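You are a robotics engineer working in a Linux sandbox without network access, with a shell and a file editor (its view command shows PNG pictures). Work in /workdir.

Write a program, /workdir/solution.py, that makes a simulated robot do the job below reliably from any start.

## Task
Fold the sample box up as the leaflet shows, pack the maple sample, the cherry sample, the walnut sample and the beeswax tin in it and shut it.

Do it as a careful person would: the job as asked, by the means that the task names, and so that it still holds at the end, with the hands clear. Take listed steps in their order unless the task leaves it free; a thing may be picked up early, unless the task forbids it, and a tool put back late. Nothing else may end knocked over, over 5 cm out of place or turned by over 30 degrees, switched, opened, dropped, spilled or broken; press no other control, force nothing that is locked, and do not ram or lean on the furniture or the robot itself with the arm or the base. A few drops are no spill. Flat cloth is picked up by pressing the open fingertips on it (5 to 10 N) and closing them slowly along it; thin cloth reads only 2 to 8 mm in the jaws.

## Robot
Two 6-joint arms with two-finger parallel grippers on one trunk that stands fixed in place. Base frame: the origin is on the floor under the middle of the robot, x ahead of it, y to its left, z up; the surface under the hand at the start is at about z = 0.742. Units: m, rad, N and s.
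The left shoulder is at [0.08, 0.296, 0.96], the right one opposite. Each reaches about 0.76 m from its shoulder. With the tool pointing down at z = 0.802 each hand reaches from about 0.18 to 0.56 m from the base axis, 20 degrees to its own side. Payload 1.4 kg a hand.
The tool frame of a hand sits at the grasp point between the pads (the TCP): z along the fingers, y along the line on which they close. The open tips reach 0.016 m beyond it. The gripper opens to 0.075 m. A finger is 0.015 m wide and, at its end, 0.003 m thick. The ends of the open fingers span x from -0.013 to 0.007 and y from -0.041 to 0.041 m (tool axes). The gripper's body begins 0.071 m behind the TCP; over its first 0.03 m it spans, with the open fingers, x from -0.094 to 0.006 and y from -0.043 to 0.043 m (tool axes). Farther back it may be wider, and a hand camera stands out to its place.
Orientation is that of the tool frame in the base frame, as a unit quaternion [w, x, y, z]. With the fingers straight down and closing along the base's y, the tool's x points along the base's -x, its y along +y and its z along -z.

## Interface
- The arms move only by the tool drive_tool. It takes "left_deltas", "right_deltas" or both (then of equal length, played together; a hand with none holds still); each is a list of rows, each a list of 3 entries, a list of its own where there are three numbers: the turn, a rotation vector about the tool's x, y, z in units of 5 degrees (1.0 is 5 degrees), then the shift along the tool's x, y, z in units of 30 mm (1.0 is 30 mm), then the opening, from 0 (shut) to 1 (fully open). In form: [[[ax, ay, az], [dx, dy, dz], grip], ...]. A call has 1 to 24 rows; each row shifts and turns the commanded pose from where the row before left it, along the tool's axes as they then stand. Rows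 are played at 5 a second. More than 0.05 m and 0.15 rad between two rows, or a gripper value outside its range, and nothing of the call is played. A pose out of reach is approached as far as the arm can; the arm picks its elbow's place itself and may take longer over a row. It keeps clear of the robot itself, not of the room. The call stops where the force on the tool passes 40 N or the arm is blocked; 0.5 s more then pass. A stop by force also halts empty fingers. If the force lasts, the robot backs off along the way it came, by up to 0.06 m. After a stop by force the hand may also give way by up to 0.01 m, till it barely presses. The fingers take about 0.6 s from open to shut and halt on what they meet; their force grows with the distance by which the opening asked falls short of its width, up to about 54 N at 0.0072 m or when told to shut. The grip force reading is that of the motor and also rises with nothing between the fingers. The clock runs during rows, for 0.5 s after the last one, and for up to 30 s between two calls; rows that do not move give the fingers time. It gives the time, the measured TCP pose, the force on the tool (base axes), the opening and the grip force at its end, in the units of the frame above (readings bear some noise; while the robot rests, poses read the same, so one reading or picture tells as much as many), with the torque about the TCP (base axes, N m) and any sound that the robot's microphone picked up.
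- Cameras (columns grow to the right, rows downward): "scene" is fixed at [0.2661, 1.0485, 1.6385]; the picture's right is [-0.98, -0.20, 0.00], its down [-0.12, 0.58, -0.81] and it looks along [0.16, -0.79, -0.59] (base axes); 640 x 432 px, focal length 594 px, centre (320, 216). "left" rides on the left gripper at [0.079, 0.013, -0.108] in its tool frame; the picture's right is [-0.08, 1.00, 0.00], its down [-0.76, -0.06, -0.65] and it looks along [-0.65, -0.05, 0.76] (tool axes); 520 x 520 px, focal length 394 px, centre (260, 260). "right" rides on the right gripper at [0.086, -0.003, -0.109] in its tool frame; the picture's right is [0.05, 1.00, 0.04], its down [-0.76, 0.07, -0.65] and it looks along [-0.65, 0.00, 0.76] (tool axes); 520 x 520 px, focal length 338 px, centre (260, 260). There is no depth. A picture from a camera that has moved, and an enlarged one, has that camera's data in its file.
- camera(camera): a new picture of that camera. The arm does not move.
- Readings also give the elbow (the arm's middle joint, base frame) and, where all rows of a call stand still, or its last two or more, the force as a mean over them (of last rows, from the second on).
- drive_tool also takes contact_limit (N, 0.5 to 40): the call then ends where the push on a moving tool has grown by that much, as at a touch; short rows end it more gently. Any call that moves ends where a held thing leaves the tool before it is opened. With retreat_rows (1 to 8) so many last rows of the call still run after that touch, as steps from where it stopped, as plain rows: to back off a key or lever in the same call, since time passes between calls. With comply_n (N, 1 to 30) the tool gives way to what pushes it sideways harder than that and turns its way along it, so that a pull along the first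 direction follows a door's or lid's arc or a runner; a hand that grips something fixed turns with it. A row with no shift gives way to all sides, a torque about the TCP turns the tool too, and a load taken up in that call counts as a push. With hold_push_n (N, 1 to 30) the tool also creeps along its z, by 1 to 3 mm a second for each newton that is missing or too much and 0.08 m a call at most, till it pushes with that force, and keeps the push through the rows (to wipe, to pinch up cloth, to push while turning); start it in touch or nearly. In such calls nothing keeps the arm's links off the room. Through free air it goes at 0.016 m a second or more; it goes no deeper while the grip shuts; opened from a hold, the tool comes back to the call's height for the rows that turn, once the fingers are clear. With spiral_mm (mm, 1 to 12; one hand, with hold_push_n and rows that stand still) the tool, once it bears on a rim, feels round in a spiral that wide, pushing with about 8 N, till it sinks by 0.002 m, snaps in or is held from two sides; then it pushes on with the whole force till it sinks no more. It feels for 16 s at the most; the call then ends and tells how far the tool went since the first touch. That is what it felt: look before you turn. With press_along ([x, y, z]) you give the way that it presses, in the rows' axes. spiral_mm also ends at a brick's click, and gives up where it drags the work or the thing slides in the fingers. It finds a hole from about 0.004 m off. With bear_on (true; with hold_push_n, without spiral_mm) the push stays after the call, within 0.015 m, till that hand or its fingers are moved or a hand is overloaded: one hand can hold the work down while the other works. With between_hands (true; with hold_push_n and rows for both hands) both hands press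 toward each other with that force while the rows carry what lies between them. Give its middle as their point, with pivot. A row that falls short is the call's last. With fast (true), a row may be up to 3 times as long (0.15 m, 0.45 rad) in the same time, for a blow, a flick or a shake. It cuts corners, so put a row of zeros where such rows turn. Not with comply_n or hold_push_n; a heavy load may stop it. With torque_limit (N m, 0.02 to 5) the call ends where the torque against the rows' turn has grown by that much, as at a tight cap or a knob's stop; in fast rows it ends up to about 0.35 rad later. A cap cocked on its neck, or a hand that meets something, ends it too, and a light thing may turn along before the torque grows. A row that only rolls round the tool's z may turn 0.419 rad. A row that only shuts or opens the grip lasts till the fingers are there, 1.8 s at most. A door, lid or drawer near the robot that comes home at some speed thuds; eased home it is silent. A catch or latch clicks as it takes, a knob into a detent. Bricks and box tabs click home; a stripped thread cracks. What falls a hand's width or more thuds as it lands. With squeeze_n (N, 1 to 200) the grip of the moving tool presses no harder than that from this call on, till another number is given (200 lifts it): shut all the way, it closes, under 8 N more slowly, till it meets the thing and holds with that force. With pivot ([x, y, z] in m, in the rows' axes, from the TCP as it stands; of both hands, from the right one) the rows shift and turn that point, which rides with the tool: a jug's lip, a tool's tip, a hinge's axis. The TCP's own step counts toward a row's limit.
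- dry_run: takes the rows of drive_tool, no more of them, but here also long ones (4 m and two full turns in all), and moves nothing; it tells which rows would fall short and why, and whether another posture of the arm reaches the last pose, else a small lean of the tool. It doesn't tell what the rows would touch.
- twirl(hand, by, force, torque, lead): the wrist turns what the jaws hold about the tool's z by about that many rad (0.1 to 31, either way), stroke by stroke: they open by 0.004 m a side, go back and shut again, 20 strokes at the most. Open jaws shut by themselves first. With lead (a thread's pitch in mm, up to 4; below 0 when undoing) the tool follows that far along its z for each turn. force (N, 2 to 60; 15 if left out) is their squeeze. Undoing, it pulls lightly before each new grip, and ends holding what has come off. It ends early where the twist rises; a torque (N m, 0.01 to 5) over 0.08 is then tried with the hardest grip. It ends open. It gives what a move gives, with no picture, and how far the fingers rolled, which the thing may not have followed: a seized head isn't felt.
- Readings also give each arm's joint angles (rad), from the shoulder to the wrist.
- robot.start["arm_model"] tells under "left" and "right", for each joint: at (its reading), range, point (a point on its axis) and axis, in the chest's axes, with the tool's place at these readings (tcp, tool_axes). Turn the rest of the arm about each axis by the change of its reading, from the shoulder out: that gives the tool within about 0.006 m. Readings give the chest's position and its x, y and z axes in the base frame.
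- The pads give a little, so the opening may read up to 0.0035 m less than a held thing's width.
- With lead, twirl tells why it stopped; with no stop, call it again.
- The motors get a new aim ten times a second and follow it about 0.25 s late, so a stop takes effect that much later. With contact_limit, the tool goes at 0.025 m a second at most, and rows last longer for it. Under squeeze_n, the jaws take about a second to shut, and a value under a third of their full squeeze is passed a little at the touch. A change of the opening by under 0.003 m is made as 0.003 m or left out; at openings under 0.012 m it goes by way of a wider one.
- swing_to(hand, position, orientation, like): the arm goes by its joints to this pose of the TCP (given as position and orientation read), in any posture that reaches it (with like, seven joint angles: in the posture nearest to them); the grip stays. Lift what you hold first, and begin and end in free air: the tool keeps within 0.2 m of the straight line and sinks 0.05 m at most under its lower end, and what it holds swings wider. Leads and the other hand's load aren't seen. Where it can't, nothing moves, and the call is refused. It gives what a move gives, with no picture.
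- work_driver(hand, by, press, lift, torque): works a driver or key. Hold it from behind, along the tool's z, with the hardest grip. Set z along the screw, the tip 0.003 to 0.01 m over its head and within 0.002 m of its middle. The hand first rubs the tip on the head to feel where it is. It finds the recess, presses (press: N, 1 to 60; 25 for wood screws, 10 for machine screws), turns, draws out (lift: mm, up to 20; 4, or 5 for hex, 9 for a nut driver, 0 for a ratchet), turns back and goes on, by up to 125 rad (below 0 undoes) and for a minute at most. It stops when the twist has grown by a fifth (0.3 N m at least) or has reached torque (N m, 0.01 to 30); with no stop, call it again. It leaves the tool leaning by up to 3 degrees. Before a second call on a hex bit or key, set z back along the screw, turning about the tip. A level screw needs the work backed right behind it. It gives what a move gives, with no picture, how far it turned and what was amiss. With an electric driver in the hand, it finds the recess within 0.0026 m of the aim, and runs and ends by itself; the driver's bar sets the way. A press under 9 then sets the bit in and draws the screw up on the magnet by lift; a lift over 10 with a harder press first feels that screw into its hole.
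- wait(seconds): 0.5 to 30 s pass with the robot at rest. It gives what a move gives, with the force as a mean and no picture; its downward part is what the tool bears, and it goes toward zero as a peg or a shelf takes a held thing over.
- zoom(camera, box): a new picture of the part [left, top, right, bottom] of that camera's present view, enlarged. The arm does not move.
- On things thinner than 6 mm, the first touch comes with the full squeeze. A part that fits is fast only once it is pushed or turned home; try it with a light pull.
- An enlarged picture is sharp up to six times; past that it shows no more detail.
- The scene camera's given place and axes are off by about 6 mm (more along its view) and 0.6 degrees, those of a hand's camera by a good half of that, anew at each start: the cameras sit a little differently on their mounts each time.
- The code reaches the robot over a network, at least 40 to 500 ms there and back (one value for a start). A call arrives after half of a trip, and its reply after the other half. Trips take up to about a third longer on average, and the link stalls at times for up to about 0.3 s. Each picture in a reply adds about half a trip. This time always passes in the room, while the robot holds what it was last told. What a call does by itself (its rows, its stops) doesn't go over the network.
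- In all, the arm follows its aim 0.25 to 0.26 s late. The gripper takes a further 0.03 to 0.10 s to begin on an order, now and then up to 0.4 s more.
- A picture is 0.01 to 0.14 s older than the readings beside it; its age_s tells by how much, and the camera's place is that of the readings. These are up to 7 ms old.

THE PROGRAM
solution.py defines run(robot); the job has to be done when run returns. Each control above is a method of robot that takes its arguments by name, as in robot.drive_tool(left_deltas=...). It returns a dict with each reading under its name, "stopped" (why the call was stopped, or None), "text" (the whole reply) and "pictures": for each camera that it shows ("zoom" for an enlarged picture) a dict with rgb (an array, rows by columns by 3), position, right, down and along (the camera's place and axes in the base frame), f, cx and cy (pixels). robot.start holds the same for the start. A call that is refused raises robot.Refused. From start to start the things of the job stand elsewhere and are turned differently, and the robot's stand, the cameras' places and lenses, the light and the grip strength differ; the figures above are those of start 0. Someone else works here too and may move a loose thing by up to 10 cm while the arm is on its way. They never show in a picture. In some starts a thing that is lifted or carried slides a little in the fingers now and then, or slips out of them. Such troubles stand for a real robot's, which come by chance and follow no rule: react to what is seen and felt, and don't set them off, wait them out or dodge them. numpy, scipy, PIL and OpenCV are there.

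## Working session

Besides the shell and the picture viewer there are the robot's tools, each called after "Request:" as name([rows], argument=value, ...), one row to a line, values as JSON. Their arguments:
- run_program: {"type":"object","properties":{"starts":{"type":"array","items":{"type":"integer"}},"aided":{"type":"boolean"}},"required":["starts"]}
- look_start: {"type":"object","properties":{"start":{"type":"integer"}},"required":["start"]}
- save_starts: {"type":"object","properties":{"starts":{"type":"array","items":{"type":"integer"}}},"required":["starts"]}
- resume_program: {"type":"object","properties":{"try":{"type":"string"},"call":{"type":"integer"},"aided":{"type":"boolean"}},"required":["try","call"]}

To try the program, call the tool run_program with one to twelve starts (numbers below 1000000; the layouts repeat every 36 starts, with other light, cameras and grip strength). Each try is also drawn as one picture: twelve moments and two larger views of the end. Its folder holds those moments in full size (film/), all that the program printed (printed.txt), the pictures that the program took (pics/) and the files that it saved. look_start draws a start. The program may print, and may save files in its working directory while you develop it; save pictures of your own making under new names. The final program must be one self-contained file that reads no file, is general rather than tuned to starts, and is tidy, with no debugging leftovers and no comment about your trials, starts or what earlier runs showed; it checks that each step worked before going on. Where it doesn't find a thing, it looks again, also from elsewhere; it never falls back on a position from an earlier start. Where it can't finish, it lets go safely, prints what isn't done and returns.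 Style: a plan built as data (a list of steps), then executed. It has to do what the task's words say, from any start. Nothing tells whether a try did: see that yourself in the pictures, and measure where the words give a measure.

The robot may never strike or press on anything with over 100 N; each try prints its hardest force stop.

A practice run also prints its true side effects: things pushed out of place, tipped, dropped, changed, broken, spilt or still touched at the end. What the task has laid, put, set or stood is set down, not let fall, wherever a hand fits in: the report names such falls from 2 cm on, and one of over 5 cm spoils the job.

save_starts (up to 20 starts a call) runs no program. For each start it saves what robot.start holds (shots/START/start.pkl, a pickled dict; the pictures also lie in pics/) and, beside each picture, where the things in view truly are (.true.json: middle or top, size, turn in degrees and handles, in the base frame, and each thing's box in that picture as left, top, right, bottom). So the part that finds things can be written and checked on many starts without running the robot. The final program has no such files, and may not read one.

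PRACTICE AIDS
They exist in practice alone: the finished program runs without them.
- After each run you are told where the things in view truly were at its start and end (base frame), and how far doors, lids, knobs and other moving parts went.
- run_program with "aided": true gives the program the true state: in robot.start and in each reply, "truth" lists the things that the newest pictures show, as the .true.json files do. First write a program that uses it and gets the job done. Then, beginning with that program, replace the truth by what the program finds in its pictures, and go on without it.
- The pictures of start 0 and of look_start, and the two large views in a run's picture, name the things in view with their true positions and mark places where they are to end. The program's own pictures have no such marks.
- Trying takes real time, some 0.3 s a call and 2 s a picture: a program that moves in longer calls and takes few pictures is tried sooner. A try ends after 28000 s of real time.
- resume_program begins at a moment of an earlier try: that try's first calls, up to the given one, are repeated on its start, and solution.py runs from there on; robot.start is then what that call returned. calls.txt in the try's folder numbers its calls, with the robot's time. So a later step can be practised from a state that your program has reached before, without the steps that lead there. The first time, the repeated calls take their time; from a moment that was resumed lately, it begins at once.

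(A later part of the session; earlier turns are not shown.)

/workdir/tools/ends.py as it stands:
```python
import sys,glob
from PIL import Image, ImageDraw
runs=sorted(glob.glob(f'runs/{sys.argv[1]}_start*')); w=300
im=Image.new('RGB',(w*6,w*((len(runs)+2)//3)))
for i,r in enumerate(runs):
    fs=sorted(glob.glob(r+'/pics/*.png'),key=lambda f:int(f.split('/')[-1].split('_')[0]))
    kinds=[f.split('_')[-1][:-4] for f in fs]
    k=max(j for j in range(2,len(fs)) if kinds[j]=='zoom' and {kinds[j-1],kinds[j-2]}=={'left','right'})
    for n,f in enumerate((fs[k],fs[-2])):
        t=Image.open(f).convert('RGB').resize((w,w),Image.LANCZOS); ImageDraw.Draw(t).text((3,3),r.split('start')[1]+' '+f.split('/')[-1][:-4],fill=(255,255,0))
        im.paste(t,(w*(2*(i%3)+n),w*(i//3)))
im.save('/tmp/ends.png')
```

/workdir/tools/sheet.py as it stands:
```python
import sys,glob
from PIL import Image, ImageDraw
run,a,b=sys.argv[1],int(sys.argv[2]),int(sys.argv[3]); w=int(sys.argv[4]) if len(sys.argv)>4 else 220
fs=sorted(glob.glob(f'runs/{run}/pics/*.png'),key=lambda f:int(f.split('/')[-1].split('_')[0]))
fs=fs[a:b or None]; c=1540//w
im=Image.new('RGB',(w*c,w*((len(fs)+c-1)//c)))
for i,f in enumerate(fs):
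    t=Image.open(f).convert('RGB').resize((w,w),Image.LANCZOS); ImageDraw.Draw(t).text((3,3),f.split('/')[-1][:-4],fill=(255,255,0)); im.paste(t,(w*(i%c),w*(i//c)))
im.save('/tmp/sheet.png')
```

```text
truly, at the start (base frame, m): sample box middle [0.47, -0.13, 0.744], turned 155.0 degrees; maple sample middle [0.389, 0.223, 0.752], turned -100.0 degrees; sample box inside top [0.469, -0.131, 0.745], turned 155.0 degrees; cherry sample middle [0.593, 0.186, 0.752], turned -101.0 degrees; walnut sample middle [0.41, 0.391, 0.752], turned 161.0 degrees; beeswax tin middle [0.525, -0.53, 0.753], turned 91.0 degrees; sample box lid flap middle [0.342, -0.408, 0.744], turned to 0.0 degrees (shut 90.0, open 0.0); sample box right lid wing middle [0.28, -0.276, 0.744], turned to 0.0 degrees (shut 90.0, open 0.0); sample box lid middle [0.382, -0.32, 0.744], turned to 0.0 degrees (shut 90.0, open 0.0); sample box left lid wing middle [0.482, -0.369, 0.744], turned to 0.0 degrees (shut 90.0, open 0.0); sample box back wall middle [0.425, -0.227, 0.744], turned to -0.0 degrees (shut 90.0, open 0.0); sample box right back ear middle [0.315, -0.175, 0.744], turned to 0.0 degrees (shut 90.0, open 0.0); sample box left back ear middle [0.536, -0.278, 0.744], turned to 0.0 degrees (shut 90.0, open 0.0)
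truly, at the end (base frame, m): sample box middle [0.403, 0.007, 0.744], turned -178.0 degrees; sample box wall top middle [0.4, 0.086, 0.796], turned to 82.1 degrees (shut 90.0, open 0.0); sample box front wall middle [0.4, 0.089, 0.77], turned to 89.6 degrees (shut 90.0, open 0.0); sample box back wall middle [0.406, -0.075, 0.77], turned to 87.6 degrees (shut 90.0, open 0.0); sample box inner wall middle [0.4, 0.082, 0.771], turned to 98.2 degrees (shut 90.0, open 0.0); sample box lid flap middle [0.4, 0.078, 0.771], turned to 85.0 degrees (shut 90.0, open 0.0); sample box right lid wing middle [0.311, -0.001, 0.774], turned to 90.9 degrees (shut 90.0, open 0.0); sample box right side middle [0.307, 0.003, 0.77], turned to 90.7 degrees (shut 90.0, open 0.0); sample box lid middle [0.403, 0.0, 0.794], turned to 93.4 degrees (shut 90.0, open 0.0)
truly, parts that move: sample box lid flap turns from 90 (shut) to 0 (open) degrees: 0 at the start, 0 to 98.7 on the way, 85 at the end; sample box right lid wing turns from 90 (shut) to 0 (open) degrees: 0 at the start, 0 to 172 on the way, 90.9 at the end; sample box lid turns from 90 (shut) to 0 (open) degrees: 0 at the start, -4.3 to 93.4 on the way, 93.4 at the end; sample box left lid wing turns from 90 (shut) to 0 (open) degrees: 0 at the start, 0 to 172 on the way, 91.7 at the end; sample box back wall turns from 90 (shut) to 0 (open) degrees: -0 at the start, -11.1 to 90.5 on the way, 87.6 at the end; sample box right back ear turns from 90 (shut) to 0 (open) degrees: 0 at the start, -46 to 169.5 on the way, 89.5 at the end; sample box left back ear turns from 90 (shut) to 0 (open) degrees: 0 at the start, -27.9 to 170.3 on the way, 89.5 at the end; sample box right side turns from 90 (shut) to 0 (open) degrees: 0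 at the start, 0 to 151.1 on the way, 90.7 at the end
The box is folded, packed and shut.

start 140: the program ran to its end; ended at 1368 s after 746 calls; force stops 0; side effects: none; picture: runs/140_start140/film.png
truly, at the start (base frame, m): sample box middle [0.388, -0.053, 0.745], turned 6.0 degrees; maple sample middle [0.513, 0.242, 0.752], turned 101.0 degrees; sample box inside top [0.387, -0.052, 0.747], turned 6.0 degrees; cherry sample middle [0.239, 0.339, 0.752], turned 90.0 degrees; walnut sample middle [0.359, 0.412, 0.752], turned 167.0 degrees; beeswax tin middle [0.584, -0.23, 0.754], turned -117.0 degrees; sample box lid flap middle [0.354, 0.252, 0.745], turned to 0.0 degrees (shut 90.0, open 0.0); sample box lid middle [0.364, 0.155, 0.745], turned to 0.0 degrees (shut 90.0, open 0.0); sample box left lid wing middle [0.253, 0.146, 0.745], turned to 0.0 degrees (shut 90.0, open 0.0); sample box right lid wing middle [0.475, 0.17, 0.745], turned to 0.0 degrees (shut 90.0, open 0.0); sample box inner wall middle [0.406, -0.217, 0.745], turned to -0.0 degrees (shut 90.0, open 0.0); sample box left front ear middle [0.278, -0.174, 0.745], turned to -0.0 degrees (shut 90.0, open 0.0); sample box back wall middle [0.376, 0.053, 0.745], turned to -0.0 degrees (shut 90.0, open 0.0); sample box left back ear middle [0.254, 0.039, 0.745], turned to 0.0 degrees (shut 90.0, open 0.0); sample box wall top middle [0.403, -0.189, 0.745], turned to -0.0 degrees (shut 90.0, open 0.0); sample box front wall middle [0.399, -0.16, 0.745], turned to -0.0 degrees (shut 90.0, open 0.0)
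truly, at the end (base frame, m): sample box middle [0.391, 0.009, 0.745], turned -1.0 degrees; maple sample middle [0.364, -0.035, 0.755], turned -1.0 degrees; sample box inside top [0.392, 0.011, 0.747], turned -1.0 degrees; cherry sample middle [0.363, 0.008, 0.755], turned 178.0 degrees; walnut sample middle [0.393, 0.064, 0.755], turned 178.0 degrees; beeswax tin middle [0.441, -0.006, 0.757], turned -86.0 degrees; sample box left back ear middle [0.325, 0.089, 0.77], turned to 89.5 degrees (shut 90.0, open 0.0); sample box back wall middle [0.393, 0.092, 0.771], turned to 87.6 degrees (shut 90.0, open 0.0); sample box wall top middle [0.39, -0.069, 0.797], turned to 79.4 degrees (shut 90.0, open 0.0); sample box front wall middle [0.39, -0.072, 0.771], turned to 89.6 degrees (shut 90.0, open 0.0); sample box inner wall middle [0.39, -0.065, 0.772], turned to 99.8 degrees (shut 90.0, open 0.0); sample box left lid wing middle [0.3, 0.015, 0.775], turned to 91.7 degrees (shut 90.0, open 0.0); sample box lid flap middle [0.39, -0.061, 0.772], turned to 86.2 degrees (shut 90.0, open 0.0); sample box left side middle [0.295, 0.011, 0.771], turned to 90.2 degrees (shut 90.0, open 0.0); sample box lid middle [0.392, 0.017, 0.795], turned to 93.4 degrees (shut 90.0, open 0.0); sample box right back ear middle [0.46, 0.087, 0.77], turned to 89.5 degrees (shut 90.0, open 0.0)
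truly, parts that move: sample box lid flap turns from 90 (shut) to 0 (open) degrees: 0 at the start, 0 to 91.6 on the way, 86.2 at the end; sample box lid turns from 90 (shut) to 0 (open) degrees: 0 at the start, -4 to 93.4 on the way, 93.4 at the end; sample box left lid wing turns from 90 (shut) to 0 (open) degrees: 0 at the start, 0 to 172 on the way, 91.7 at the end; sample box right lid wing turns from 90 (shut) to 0 (open) degrees: 0 at the start, 0 to 172 on the way, 93.4 at the end; sample box inner wall turns from 90 (shut) to 0 (open) degrees: -0 at the start, -0 to 109.7 on the way, 99.8 at the end; sample box left front ear turns from 90 (shut) to 0 (open) degrees: -0 at the start, -55.5 to 168.4 on the way, 89.6 at the end; sample box back wall turns from 90 (shut) to 0 (open) degrees: -0 at the start, -10.7 to 90.5 on the way, 87.6 at the end; sample box left back ear turns from 90 (shut) to 0 (open) degrees: 0 at the start, -55.5 to 166.6 on the way, 89.5 at the end
The box is folded, packed and shut.

start 141: the program ran to its end; ended at 1304 s after 703 calls; force stops 0; side effects: none; picture: runs/140_start141/film.png
truly, at the start (base frame, m): sample box middle [0.4, 0.123, 0.741], turned -161.0 degrees; maple sample middle [0.44, 0.413, 0.748], turned -64.0 degrees; sample box inside top [0.401, 0.122, 0.742], turned -161.0 degrees; cherry sample middle [0.283, 0.439, 0.748], turned -177.0 degrees; walnut sample middle [0.528, 0.575, 0.748], turned -13.0 degrees; beeswax tin middle [0.436, -0.27, 0.749], turned -29.0 degrees; sample box right back ear middle [0.319, -0.017, 0.741], turned to 0.0 degrees (shut 90.0, open 0.0); sample box right side middle [0.284, 0.084, 0.741], turned to 0.0 degrees (shut 90.0, open 0.0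); sample box right lid wing middle [0.362, -0.114, 0.741], turned to 0.0 degrees (shut 90.0, open 0.0); sample box back wall middle [0.435, 0.022, 0.741], turned to -0.0 degrees (shut 90.0, open 0.0); sample box right front ear middle [0.25, 0.186, 0.741], turned to -0.0 degrees (shut 90.0, open 0.0); sample box lid middle [0.467, -0.075, 0.741], turned to 0.0 degrees (shut 90.0, open 0.0); sample box front wall middle [0.366, 0.225, 0.741], turned to -0.0 degrees (shut 90.0, open 0.0); sample box wall top middle [0.357, 0.252, 0.741], turned to -0.0 degrees (shut 90.0, open 0.0); sample box left back ear middle [0.55, 0.061, 0.741], turned to 0.0 degrees (shut 90.0, open 0.0); sample box inner wall middle [0.348, 0.279, 0.741], turned to -0.0 degrees (shut 90.0, open 0.0)
truly, at the end (base frame, m): sample box middle [0.393, 0.004, 0.741], turned -180.0 degrees; sample box right front ear middle [0.325, 0.082, 0.766], turned to 89.6 degrees (shut 90.0, open 0.0); sample box right back ear middle [0.326, -0.074, 0.766], turned to 89.5 degrees (shut 90.0, open 0.0); sample box wall top middle [0.392, 0.083, 0.792], turned to 85.6 degrees (shut 90.0, open 0.0); sample box front wall middle [0.392, 0.086, 0.766], turned to 89.5 degrees (shut 90.0, open 0.0); sample box inner wall middle [0.392, 0.08, 0.767], turned to 94.9 degrees (shut 90.0, open 0.0); sample box lid flap middle [0.392, 0.075, 0.765], turned to 84.1 degrees (shut 90.0, open 0.0); sample box back wall middle [0.393, -0.078, 0.766], turned to 87.6 degrees (shut 90.0, open 0.0); sample box right side middle [0.296, 0.004, 0.766], turned to 90.2 degrees (shut 90.0, open 0.0); sample box right lid wing middle [0.301, -0.001, 0.769], turned to 90.9 degrees (shut 90.0, open 0.0); sample box lid middle [0.393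, -0.003, 0.789], turned to 94.2 degrees (shut 90.0, open 0.0)
truly, parts that move: sample box right back ear turns from 90 (shut) to 0 (open) degrees: 0 at the start, -45.1 to 169.7 on the way, 89.5 at the end; sample box right side turns from 90 (shut) to 0 (open) degrees: 0 at the start, 0 to 151 on the way, 90.2 at the end; sample box right lid wing turns from 90 (shut) to 0 (open) degrees: 0 at the start, 0 to 172 on the way, 90.9 at the end; sample box back wall turns from 90 (shut) to 0 (open) degrees: -0 at the start, -10.8 to 90.5 on the way, 87.6 at the end; sample box right front ear turns from 90 (shut) to 0 (open) degrees: -0 at the start, -38.5 to 168.3 on the way, 89.6 at the end; sample box lid turns from 90 (shut) to 0 (open) degrees: 0 at the start, -4.2 to 94.2 on the way, 94.2 at the end; sample box front wall turns from 90 (shut) to 0 (open) degrees: -0 at the start, -0.1 to 90.6 on the way, 89.5 at the end; sample box wall top turns from 90 (shut) to 0 (open) degrees: -0 at the start, -0 to 98.4 on the way, 85.6 at the end
The box is folded, packed and shut.

start 142: the program ran to its end; ended at 1424 s after 676 calls; force stops 0; side effects: none; picture: runs/140_start142/film.png
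truly, at the start (base frame, m): sample box middle [0.446, 0.095, 0.741], turned 166.0 degrees; maple sample middle [0.382, 0.389, 0.748], turned -22.0 degrees; sample box inside top [0.446, 0.094, 0.742], turned 166.0 degrees; cherry sample middle [0.536, 0.406, 0.748], turned 105.0 degrees; walnut sample middle [0.666, 0.391, 0.748], turned -163.0 degrees; beeswax tin middle [0.503, -0.456, 0.749], turned 104.0 degrees; sample box right lid wing middle [0.288, -0.085, 0.741], turned to 0.0 degrees (shut 90.0, open 0.0); sample box right back ear middle [0.303, 0.02, 0.741], turned to 0.0 degrees (shut 90.0, open 0.0); sample box lid middle [0.398, -0.108, 0.741], turned to 0.0 degrees (shut 90.0, open 0.0); sample box back wall middle [0.421, -0.009, 0.741], turned to -0.0 degrees (shut 90.0, open 0.0); sample box right side middle [0.328, 0.124, 0.741], turned to 0.0 degrees (shut 90.0, open 0.0); sample box lid flap middle [0.375, -0.203, 0.741], turned to 0.0 degrees (shut 90.0, open 0.0); sample box left lid wing middle [0.505, -0.138, 0.741], turned to 0.0 degrees (shut 90.0, open 0.0); sample box left back ear middle [0.54, -0.037, 0.741], turned to 0.0 degrees (shut 90.0, open 0.0); sample box right front ear middle [0.353, 0.228, 0.741], turned to -0.0 degrees (shut 90.0, open 0.0); sample box left side middle [0.565, 0.067, 0.741], turned to 0.0 degrees (shut 90.0, open 0.0)
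truly, at the end (base frame, m): sample box middle [0.394, -0.002, 0.741], turned 180.0 degrees; sample box wall top middle [0.394, 0.077, 0.792], turned to 86.6 degrees (shut 90.0, open 0.0); sample box front wall middle [0.394, 0.08, 0.766], turned to 89.5 degrees (shut 90.0, open 0.0); sample box inner wall middle [0.394, 0.073, 0.767], turned to 92.7 degrees (shut 90.0, open 0.0); sample box back wall middle [0.394, -0.084, 0.766], turned to 87.5 degrees (shut 90.0, open 0.0); sample box lid flap middle [0.394, 0.069, 0.77], turned to 86.8 degrees (shut 90.0, open 0.0); sample box right side middle [0.297, -0.002, 0.766], turned to 89.6 degrees (shut 90.0, open 0.0); sample box right lid wing middle [0.302, -0.006, 0.771], turned to 89.9 degrees (shut 90.0, open 0.0); sample box left front ear middle [0.461, 0.077, 0.765], turned to 89.6 degrees (shut 90.0, open 0.0); sample box lid middle [0.394, -0.009, 0.791], turned to 92.8 degrees (shut 90.0, open 0.0)
truly, parts that move: sample box right lid wing turns from 90 (shut) to 0 (open) degrees: 0 at the start, -0.1 to 172 on the way, 89.9 at the end; sample box right back ear turns from 90 (shut) to 0 (open) degrees: 0 at the start, -75.6 to 165.9 on the way, 89.4 at the end; sample box lid turns from 90 (shut) to 0 (open) degrees: 0 at the start, -4 to 92.8 on the way, 92.8 at the end; sample box back wall turns from 90 (shut) to 0 (open) degrees: -0 at the start, -10.8 to 90.5 on the way, 87.5 at the end; sample box right side turns from 90 (shut) to 0 (open) degrees: 0 at the start, 0 to 160.3 on the way, 89.6 at the end; sample box lid flap turns from 90 (shut) to 0 (open) degrees: 0 at the start, 0 to 90.9 on the way, 86.8 at the end; sample box left lid wing turns from 90 (shut) to 0 (open) degrees: 0 at the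 start, 0 to 172 on the way, 92.6 at the end; sample box left back ear turns from 90 (shut) to 0 (open) degrees: 0 at the start, -77.9 to 166.8 on the way, 89.5 at the end
The box is folded, packed and shut.

start 143: the program ran to its end; ended at 1531 s after 719 calls; force stops 0; side effects: none; picture: runs/140_start143/film.png
truly, at the start (base frame, m): sample box middle [0.337, 0.087, 0.736], turned -172.0 degrees; maple sample middle [0.287, 0.439, 0.744], turned -153.0 degrees; sample box inside top [0.338, 0.086, 0.737], turned -172.0 degrees; cherry sample middle [0.457, 0.302, 0.744], turned -100.0 degrees; walnut sample middle [0.297, 0.558, 0.744], turned -160.0 degrees; beeswax tin middle [0.492, -0.332, 0.744], turned -86.0 degrees; sample box right back ear middle [0.231, -0.035, 0.736], turned to 0.0 degrees (shut 90.0, open 0.0); sample box back wall middle [0.352, -0.019, 0.736], turned to -0.0 degrees (shut 90.0, open 0.0); sample box right side middle [0.216, 0.071, 0.736], turned to 0.0 degrees (shut 90.0, open 0.0); sample box right lid wing middle [0.256, -0.138, 0.736], turned to 0.0 degrees (shut 90.0, open 0.0); sample box lid middle [0.366, -0.12, 0.736], turned to 0.0 degrees (shut 90.0, open 0.0); sample box inner wall middle [0.315, 0.25, 0.736], turned to -0.0 degrees (shut 90.0, open 0.0); sample box right front ear middle [0.202, 0.177, 0.736], turned to -0.0 degrees (shut 90.0, open 0.0); sample box front wall middle [0.323, 0.194, 0.736], turned to -0.0 degrees (shut 90.0, open 0.0); sample box left back ear middle [0.473, -0.002, 0.736], turned to 0.0 degrees (shut 90.0, open 0.0); sample box left side middle [0.458, 0.104, 0.736], turned to 0.0 degrees (shut 90.0, open 0.0)
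truly, at the end (base frame, m): sample box middle [0.391, -0.012, 0.736], turned -178.0 degrees; sample box right back ear middle [0.326, -0.093, 0.762], turned to 89.5 degrees (shut 90.0, open 0.0); sample box back wall middle [0.394, -0.095, 0.762], turned to 87.7 degrees (shut 90.0, open 0.0); sample box right front ear middle [0.321, 0.064, 0.762], turned to 89.6 degrees (shut 90.0, open 0.0); sample box wall top middle [0.389, 0.066, 0.787], turned to 80.9 degrees (shut 90.0, open 0.0); sample box right lid wing middle [0.3, -0.02, 0.764], turned to 91.2 degrees (shut 90.0, open 0.0); sample box front wall middle [0.389, 0.069, 0.762], turned to 89.5 degrees (shut 90.0, open 0.0); sample box right side middle [0.295, -0.016, 0.762], turned to 89.7 degrees (shut 90.0, open 0.0); sample box inner wall middle [0.389, 0.062, 0.763], turned to 98.5 degrees (shut 90.0, open 0.0); sample box lid flap middle [0.389, 0.058, 0.759], turned to 84.6 degrees (shut 90.0, open 0.0); sample box lid middle [0.392, -0.019, 0.784], turned to 94.8 degrees (shut 90.0, open 0.0)
truly, parts that move: sample box right back ear turns from 90 (shut) to 0 (open) degrees: 0 at the start, -48.3 to 166.4 on the way, 89.5 at the end; sample box back wall turns from 90 (shut) to 0 (open) degrees: -0 at the start, -10.8 to 90.5 on the way, 87.7 at the end; sample box right side turns from 90 (shut) to 0 (open) degrees: 0 at the start, 0 to 151.9 on the way, 89.7 at the end; sample box right lid wing turns from 90 (shut) to 0 (open) degrees: 0 at the start, 0 to 172 on the way, 91.2 at the end; sample box lid turns from 90 (shut) to 0 (open) degrees: 0 at the start, -4 to 94.8 on the way, 94.8 at the end; sample box inner wall turns from 90 (shut) to 0 (open) degrees: -0 at the start, -0 to 106.7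 on the way, 98.5 at the end; sample box right front ear turns from 90 (shut) to 0 (open) degrees: -0 at the start, -41.2 to 168.5 on the way, 89.6 at the end; sample box front wall turns from 90 (shut) to 0 (open) degrees: -0 at the start, -0.2 to 90.5 on the way, 89.5 at the end
Trouble at the step 'fold up the near side': the near side doesn't come off the table.
The box is folded, packed and shut.

start 144: the program ran to its end; ended at 1702 s after 720 calls; force stops 0; side effects: none; picture: runs/140_start144/film.png
truly, at the start (base frame, m): sample box middle [0.548, -0.035, 0.744], turned 151.0 degrees; maple sample middle [0.414, 0.133, 0.752], turned -87.0 degrees; sample box inside top [0.547, -0.036, 0.745], turned 151.0 degrees; cherry sample middle [0.438, 0.342, 0.752], turned -145.0 degrees; walnut sample middle [0.603, 0.371, 0.752], turned 125.0 degrees; beeswax tin middle [0.511, -0.494, 0.752], turned -151.0 degrees; sample box right lid wing middle [0.346, -0.165, 0.744], turned to 0.0 degrees (shut 90.0, open 0.0); sample box right back ear middle [0.389, -0.068, 0.744], turned to 0.0 degrees (shut 90.0, open 0.0); sample box lid middle [0.445, -0.217, 0.744], turned to 0.0 degrees (shut 90.0, open 0.0); sample box right side middle [0.442, 0.026, 0.744], turned to 0.0 degrees (shut 90.0, open 0.0); sample box back wall middle [0.495, -0.128, 0.744], turned to -0.0 degrees (shut 90.0, open 0.0); sample box lid flap middle [0.397, -0.302, 0.744], turned to 0.0 degrees (shut 90.0, open 0.0); sample box right front ear middle [0.495, 0.119, 0.744], turned to -0.0 degrees (shut 90.0, open 0.0); sample box left lid wing middle [0.541, -0.275, 0.744], turned to 0.0 degrees (shut 90.0, open 0.0); sample box left back ear middle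 [0.602, -0.187, 0.744], turned to 0.0 degrees (shut 90.0, open 0.0); sample box front wall middle [0.601, 0.059, 0.744], turned to -0.0 degrees (shut 90.0, open 0.0)
truly, at the end (base frame, m): sample box middle [0.436, 0.003, 0.744], turned 180.0 degrees; sample box right back ear middle [0.368, -0.076, 0.769], turned to 89.5 degrees (shut 90.0, open 0.0); sample box wall top middle [0.436, 0.081, 0.796], turned to 81.4 degrees (shut 90.0, open 0.0); sample box front wall middle [0.436, 0.084, 0.77], turned to 89.5 degrees (shut 90.0, open 0.0); sample box back wall middle [0.436, -0.08, 0.77], turned to 87.7 degrees (shut 90.0, open 0.0); sample box inner wall middle [0.436, 0.077, 0.771], turned to 97.7 degrees (shut 90.0, open 0.0); sample box lid flap middle [0.436, 0.073, 0.767], turned to 85.0 degrees (shut 90.0, open 0.0); sample box right lid wing middle [0.345, -0.002, 0.772], turned to 93.7 degrees (shut 90.0, open 0.0); sample box right side middle [0.34, 0.003, 0.77], turned to 90.2 degrees (shut 90.0, open 0.0)
truly, parts that move: sample box right lid wing turns from 90 (shut) to 0 (open) degrees: 0 at the start, 0 to 172 on the way, 93.7 at the end; sample box right back ear turns from 90 (shut) to 0 (open) degrees: 0 at the start, -76.7 to 168.3 on the way, 89.5 at the end; sample box lid turns from 90 (shut) to 0 (open) degrees: 0 at the start, -1.5 to 94.8 on the way, 94.8 at the end; sample box right side turns from 90 (shut) to 0 (open) degrees: 0 at the start, 0 to 160.6 on the way, 90.2 at the end; sample box back wall turns from 90 (shut) to 0 (open) degrees: -0 at the start, -7.1 to 90.5 on the way, 87.7 at the end; sample box lid flap turns from 90 (shut) to 0 (open) degrees: 0 at the start, 0 to 100.2 on the way, 85 at the end; sample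 box right front ear turns from 90 (shut) to 0 (open) degrees: -0 at the start, -74 to 168.6 on the way, 89.6 at the end; sample box left lid wing turns from 90 (shut) to 0 (open) degrees: 0 at the start, 0 to 172 on the way, 92.2 at the end
The box is folded, packed and shut.
```

```bash
cd /workdir; cmp solution.py final_139.py && echo same; sed -i 's/for n,f in enumerate((fs\[k\],fs\[-2\]))/for n,f in enumerate((fs[k-3],fs[-2]))/' tools/ends.py; python3 tools/ends.py 140; python3 tools/sheet.py 140_start133 26 40 220
```

```text
same
```

View /tmp/ends.png

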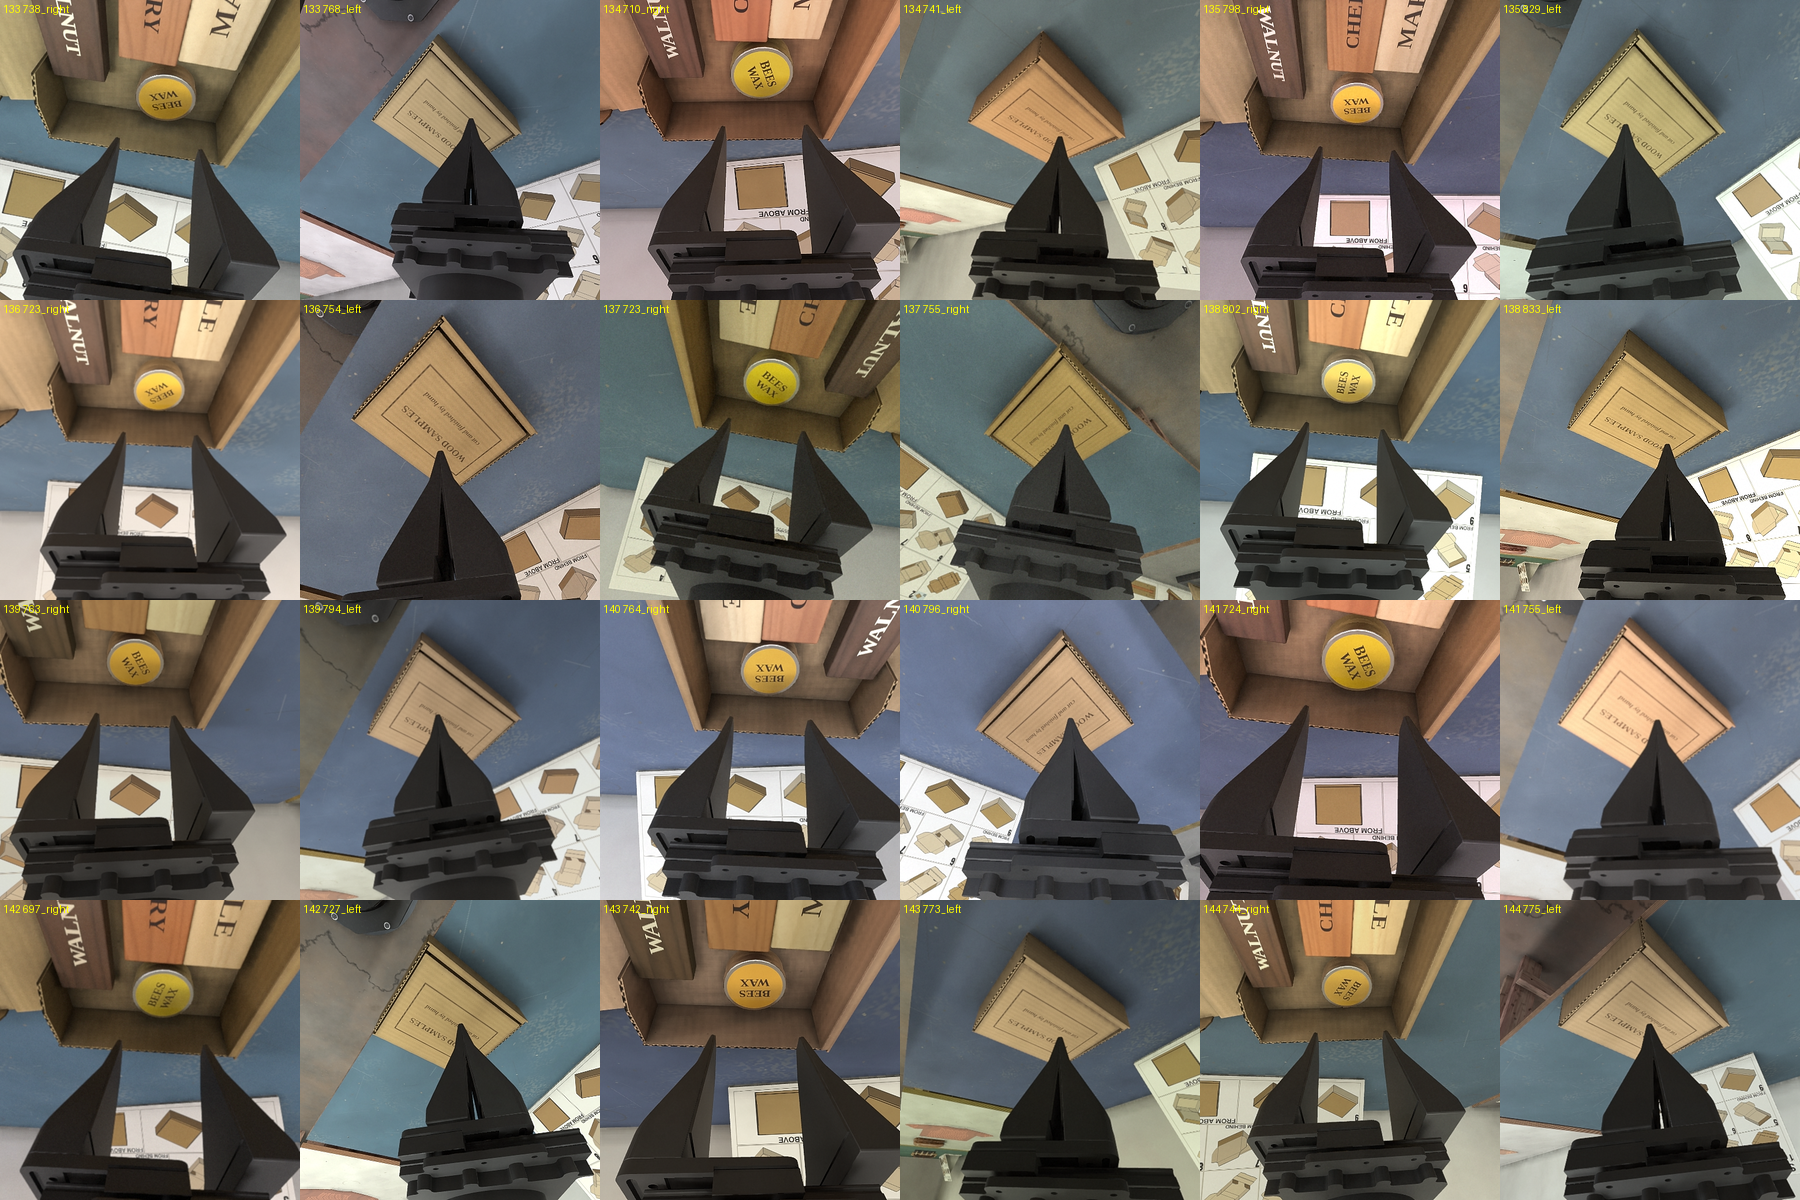

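View /tmp/sheet.png

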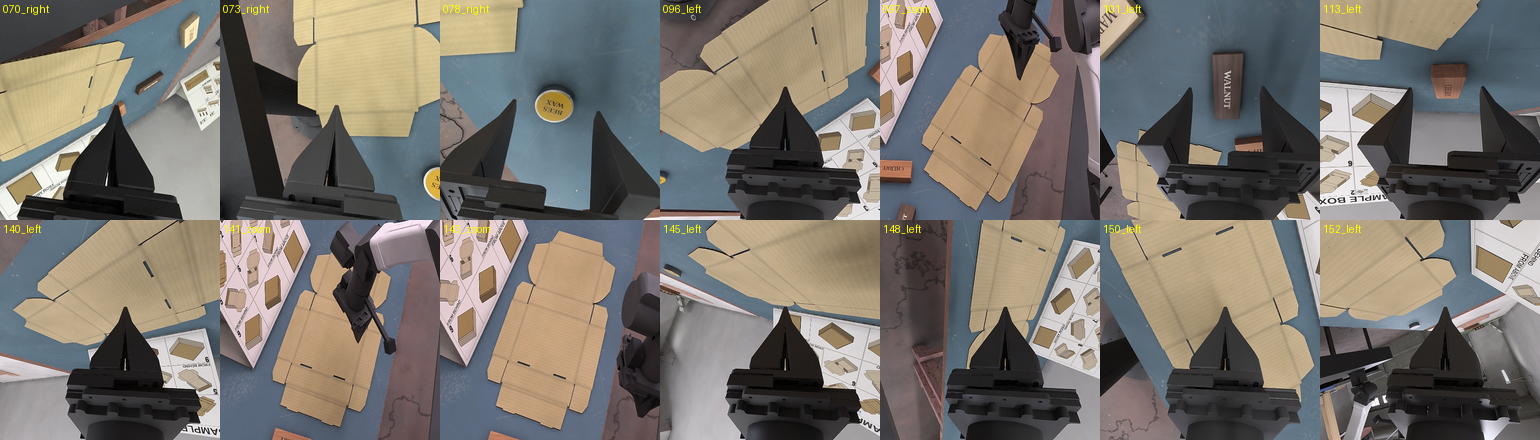

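```bash
cd /workdir; for r in 139_start129 140_start133; do echo $r; grep -m1 -B2 wait runs/$r/calls.txt; done; cmp solution.py final_139.py && echo same; grep -nE "open\(|pickle|truth|#D|\.save\(|imwrite|np\.load|^import|^from|print\(" solution.py; grep -niE "#.*(start [0-9]|trial|earlier run|todo|debug)" solution.py
```

```text
139_start129
64 147.9 s drive_tool
65 149.0 s drive_tool
66 150.7 s wait
140_start133
65 131.3 s drive_tool
66 134.2 s drive_tool
67 135.8 s wait
same
7:import contextlib
8:import copy
9:import heapq
10:import itertools
11:import math
12:import re
14:import numpy as np
15:import cv2
16:from scipy.optimize import least_squares
17:from scipy.spatial.distance import cdist
18:from scipy.spatial.transform import Rotation
2704:                print(f"Trouble at the step '{words}': {trouble}.")
2798:            print("Not done: " + "; ".join(step[0] for step in PLAN[number:]) + ".")
2801:        print("The box is folded, packed and shut.")
```

```bash
cd /workdir; cat > solution.py <<'E'
def run(robot):
    s = robot.start
    print("STOP:", s["stopped"], {k: s[k] for k in s if k.endswith(("gap", "_position"))})
    print(s["text"][:300])
E
```

```text
(no output)
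```

Request:
resume_program(try="139_start129", call=65)

```text
start 129: the program ran to its end; ended at 149 s after 0 calls; force stops 0; side effects: maple sample was let fall 3 cm into its place; picture: runs/141_start129/film.png
truly, at the start (base frame, m): sample box middle [0.48, 0.195, 0.746], turned -175.0 degrees; maple sample middle [0.559, 0.418, 0.754], turned -20.0 degrees; sample box inside top [0.48, 0.194, 0.747], turned -175.0 degrees; cherry sample middle [0.301, 0.494, 0.754], turned -129.0 degrees; walnut sample middle [0.452, 0.469, 0.754], turned -36.0 degrees; beeswax tin middle [0.574, -0.281, 0.754], turned -168.0 degrees; sample box right front ear middle [0.349, 0.291, 0.746], turned to -0.0 degrees (shut 90.0, open 0.0); sample box right back ear middle [0.369, 0.077, 0.746], turned to 0.0 degrees (shut 90.0, open 0.0); sample box right lid wing middle [0.389, -0.027, 0.746], turned to 0.0 degrees (shut 90.0, open 0.0); sample box right side middle [0.359, 0.184, 0.746], turned to 0.0 degrees (shut 90.0, open 0.0); sample box wall top middle [0.467, 0.331, 0.746], turned to -0.0 degrees (shut 90.0, open 0.0); sample box front wall middle [0.47, 0.302, 0.746], turned to -0.0 degrees (shut 90.0, open 0.0); sample box inner wall middle [0.465, 0.359, 0.746], turned to -0.0 degrees (shut 90.0, open 0.0); sample box back wall middle [0.49, 0.088, 0.746], turned to -0.0 degrees (shut 90.0, open 0.0); sample box lid middle [0.5, -0.013, 0.746], turned to 0.0 degrees (shut 90.0, open 0.0); sample box lid flap middle [0.509, -0.11, 0.746], turned to 0.0 degrees (shut 90.0, open 0.0)
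truly, at the end (base frame, m): sample box middle [0.48, 0.195, 0.746], turned -175.0 degrees; maple sample middle [0.56, 0.417, 0.754], turned -20.0 degrees; sample box inside top [0.48, 0.194, 0.748], turned -175.0 degrees; cherry sample middle [0.301, 0.494, 0.754], turned -129.0 degrees; walnut sample middle [0.452, 0.469, 0.754], turned -36.0 degrees; beeswax tin middle [0.574, -0.281, 0.754], turned -168.0 degrees; sample box inner wall middle [0.465, 0.359, 0.746], turned to -0.0 degrees (shut 90.0, open 0.0); sample box left front ear middle [0.592, 0.314, 0.746], turned to 0.0 degrees (shut 90.0, open 0.0); sample box wall top middle [0.467, 0.331, 0.746], turned to -0.0 degrees (shut 90.0, open 0.0); sample box front wall middle [0.47, 0.302, 0.746], turned to 0.0 degrees (shut 90.0, open 0.0); sample box left side middle [0.602, 0.207, 0.746], turned to 0.0 degrees (shut 90.0, open 0.0); sample box right front ear middle [0.349, 0.291, 0.746], turned to -0.0 degrees (shut 90.0, open 0.0); sample box right side middle [0.359, 0.184, 0.746], turned to -0.0 degrees (shut 90.0, open 0.0); sample box left back ear middle [0.612, 0.1, 0.746], turned to 0.0 degrees (shut 90.0, open 0.0); sample box back wall middle [0.49, 0.088, 0.746], turned to 0.0 degrees (shut 90.0, open 0.0); sample box right back ear middle [0.369, 0.077, 0.746], turned to 0.0 degrees (shut 90.0, open 0.0)
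truly, parts that move: sample box right front ear turns from 90 (shut) to 0 (open) degrees: -0 at the start, -0 to -0 on the way, -0 at the end; sample box right back ear turns from 90 (shut) to 0 (open) degrees: 0 at the start, 0 to 0 on the way, 0 at the end; sample box right lid wing turns from 90 (shut) to 0 (open) degrees: 0 at the start, 0 to 0 on the way, 0 at the end; sample box right side turns from 90 (shut) to 0 (open) degrees: 0 at the start, 0 to 0 on the way, -0 at the end; sample box wall top turns from 90 (shut) to 0 (open) degrees: -0 at the start, -0 to -0 on the way, -0 at the end; sample box front wall turns from 90 (shut) to 0 (open) degrees: -0 at the start, -0 to -0 on the way, 0 at the end; sample box inner wall turns from 90 (shut) to 0 (open) degrees: -0 at the start, -0 to -0 on the way, -0 at the end; sample box back wall turns from 90 (shut) to 0 (open) degrees: -0 at the start, -0 to -0 on the way, 0 at the end
STOP: stopped in row 1 (left hand): the held thing left the tool; the commanded pose is now the measured one {'left_position': [0.5524, 0.4247, 0.8071], 'left_finger_gap': 0.0151, 'right_position': [0.206, -0.3446, 1.0036], 'right_finger_gap': 0.0}
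clock: 149.0
left_position: [0.5524, 0.4247, 0.8071]
left_orientation: [0.182, 0.154, 0.97, -0.037]
left_force: [-7.2, -2.5, 0.2]
left_wrist_torque: [0.02, -0.08, 0.04]
left_finger_gap: 0.0151
left_gripper_force: 0.0
left_joint angles: [-0.274, 0.915, 0.0, 1.189, 0.733, 1.353, -0.555]
left_elbow: [0
```

Request:
resume_program(try="140_start133", call=66)

```text
start 133: the program ran to its end; ended at 134 s after 0 calls; force stops 0; side effects: beeswax tin was dropped, not set down; beeswax tin was let fall 5 cm into its place; picture: runs/142_start133/film.png
truly, at the start (base frame, m): sample box middle [0.422, 0.059, 0.75], turned 162.0 degrees; maple sample middle [0.408, 0.451, 0.758], turned -149.0 degrees; sample box inside top [0.422, 0.057, 0.752], turned 162.0 degrees; cherry sample middle [0.647, 0.241, 0.758], turned 13.0 degrees; walnut sample middle [0.574, 0.362, 0.758], turned -89.0 degrees; sample box right back ear middle [0.273, -0.005, 0.75], turned to 0.0 degrees (shut 90.0, open 0.0); sample box right lid wing middle [0.251, -0.109, 0.75], turned to 0.0 degrees (shut 90.0, open 0.0); sample box back wall middle [0.389, -0.043, 0.75], turned to -0.0 degrees (shut 90.0, open 0.0); sample box lid middle [0.358, -0.14, 0.75], turned to -0.0 degrees (shut 90.0, open 0.0); sample box right side middle [0.306, 0.096, 0.75], turned to -0.0 degrees (shut 90.0, open 0.0); sample box right front ear middle [0.339, 0.199, 0.75], turned to -0.0 degrees (shut 90.0, open 0.0); sample box lid flap middle [0.329, -0.233, 0.75], turned to 0.0 degrees (shut 90.0, open 0.0); sample box left lid wing middle [0.464, -0.177, 0.75], turned to 0.0 degrees (shut 90.0, open 0.0); sample box left back ear middle [0.506, -0.08, 0.75], turned to 0.0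 degrees (shut 90.0, open 0.0); sample box front wall middle [0.455, 0.161, 0.75], turned to -0.0 degrees (shut 90.0, open 0.0); sample box wall top middle [0.464, 0.189, 0.75], turned to -0.0 degrees (shut 90.0, open 0.0)
truly, at the end (base frame, m): sample box middle [0.422, 0.059, 0.75], turned 162.0 degrees; maple sample middle [0.408, 0.451, 0.758], turned -149.0 degrees; sample box inside top [0.422, 0.057, 0.752], turned 162.0 degrees; cherry sample middle [0.647, 0.241, 0.758], turned 13.0 degrees; walnut sample middle [0.574, 0.362, 0.758], turned -89.0 degrees; beeswax tin middle [0.34, -0.43, 0.758], turned 174.0 degrees; sample box lid flap middle [0.329, -0.233, 0.75], turned to 0.0 degrees (shut 90.0, open 0.0); sample box left lid wing middle [0.464, -0.177, 0.75], turned to 0.0 degrees (shut 90.0, open 0.0); sample box lid middle [0.358, -0.14, 0.75], turned to -0.0 degrees (shut 90.0, open 0.0); sample box right front ear middle [0.339, 0.199, 0.75], turned to -0.0 degrees (shut 90.0, open 0.0); sample box right lid wing middle [0.251, -0.109, 0.75], turned to 0.0 degrees (shut 90.0, open 0.0); sample box right side middle [0.306, 0.096, 0.75], turned to -0.0 degrees (shut 90.0, open 0.0); sample box inner wall middle [0.472, 0.216, 0.75], turned to -0.0 degrees (shut 90.0, open 0.0); sample box wall top middle [0.464, 0.189, 0.75], turned to -0.0 degrees (shut 90.0, open 0.0); sample box left back ear middle [0.506, -0.08, 0.75], turned to 0.0 degrees (shut 90.0, open 0.0); sample box back wall middle [0.389, -0.043, 0.75], turned to -0.0 degrees (shut 90.0, open 0.0)
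truly, parts that move: sample box right back ear turns from 90 (shut) to 0 (open) degrees: 0 at the start, 0 to 0 on the way, 0 at the end; sample box right lid wing turns from 90 (shut) to 0 (open) degrees: 0 at the start, 0 to 0 on the way, 0 at the end; sample box back wall turns from 90 (shut) to 0 (open) degrees: -0 at the start, -0 to -0 on the way, -0 at the end; sample box lid turns from 90 (shut) to 0 (open) degrees: -0 at the start, -0 to -0 on the way, -0 at the end; sample box right side turns from 90 (shut) to 0 (open) degrees: -0 at the start, -0 to -0 on the way, -0 at the end; sample box right front ear turns from 90 (shut) to 0 (open) degrees: -0 at the start, -0 to -0 on the way, -0 at the end; sample box lid flap turns from 90 (shut) to 0 (open) degrees: 0 at the start, 0 to 0 on the way, 0 at the end; sample box left lid wing turns from 90 (shut) to 0 (open) degrees: 0 at the start, 0 to 0 on the way, 0 at the end
STOP: stopped in row 7 (right hand): the held thing left the tool; the commanded pose is now the measured one {'left_position': [0.2041, 0.343, 1.0035], 'left_finger_gap': 0.0, 'right_position': [0.3322, -0.4384, 0.8415], 'right_finger_gap': 0.022}
clock: 134.2
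left_position: [0.2041, 0.343, 1.0035]
left_orientation: [0.218, -0.147, 0.964, 0.032]
left_force: [0.6, -1.6, 0.4]
left_mean force: [0.43, -0.68, -0.77]
left_wrist_torque: [0.0, 0.0, 0.0]
left_finger_gap: 0.0
left_gripper_force: 40.6
left_joint angles: [-0.291, -0.712, 0.0, 2.203, 1.20
```

```bash
cd /workdir; cp final_139.py solution.py; cmp solution.py runs/140_start144/solution.py && cmp solution.py runs/139_start122/solution.py && echo "solution.py is the tested program"; python3 -c "import solution; print(len(solution.PLAN), 'steps')"; wc -l solution.py
```

```text
solution.py is the tested program
22 steps
2802 solution.py
```

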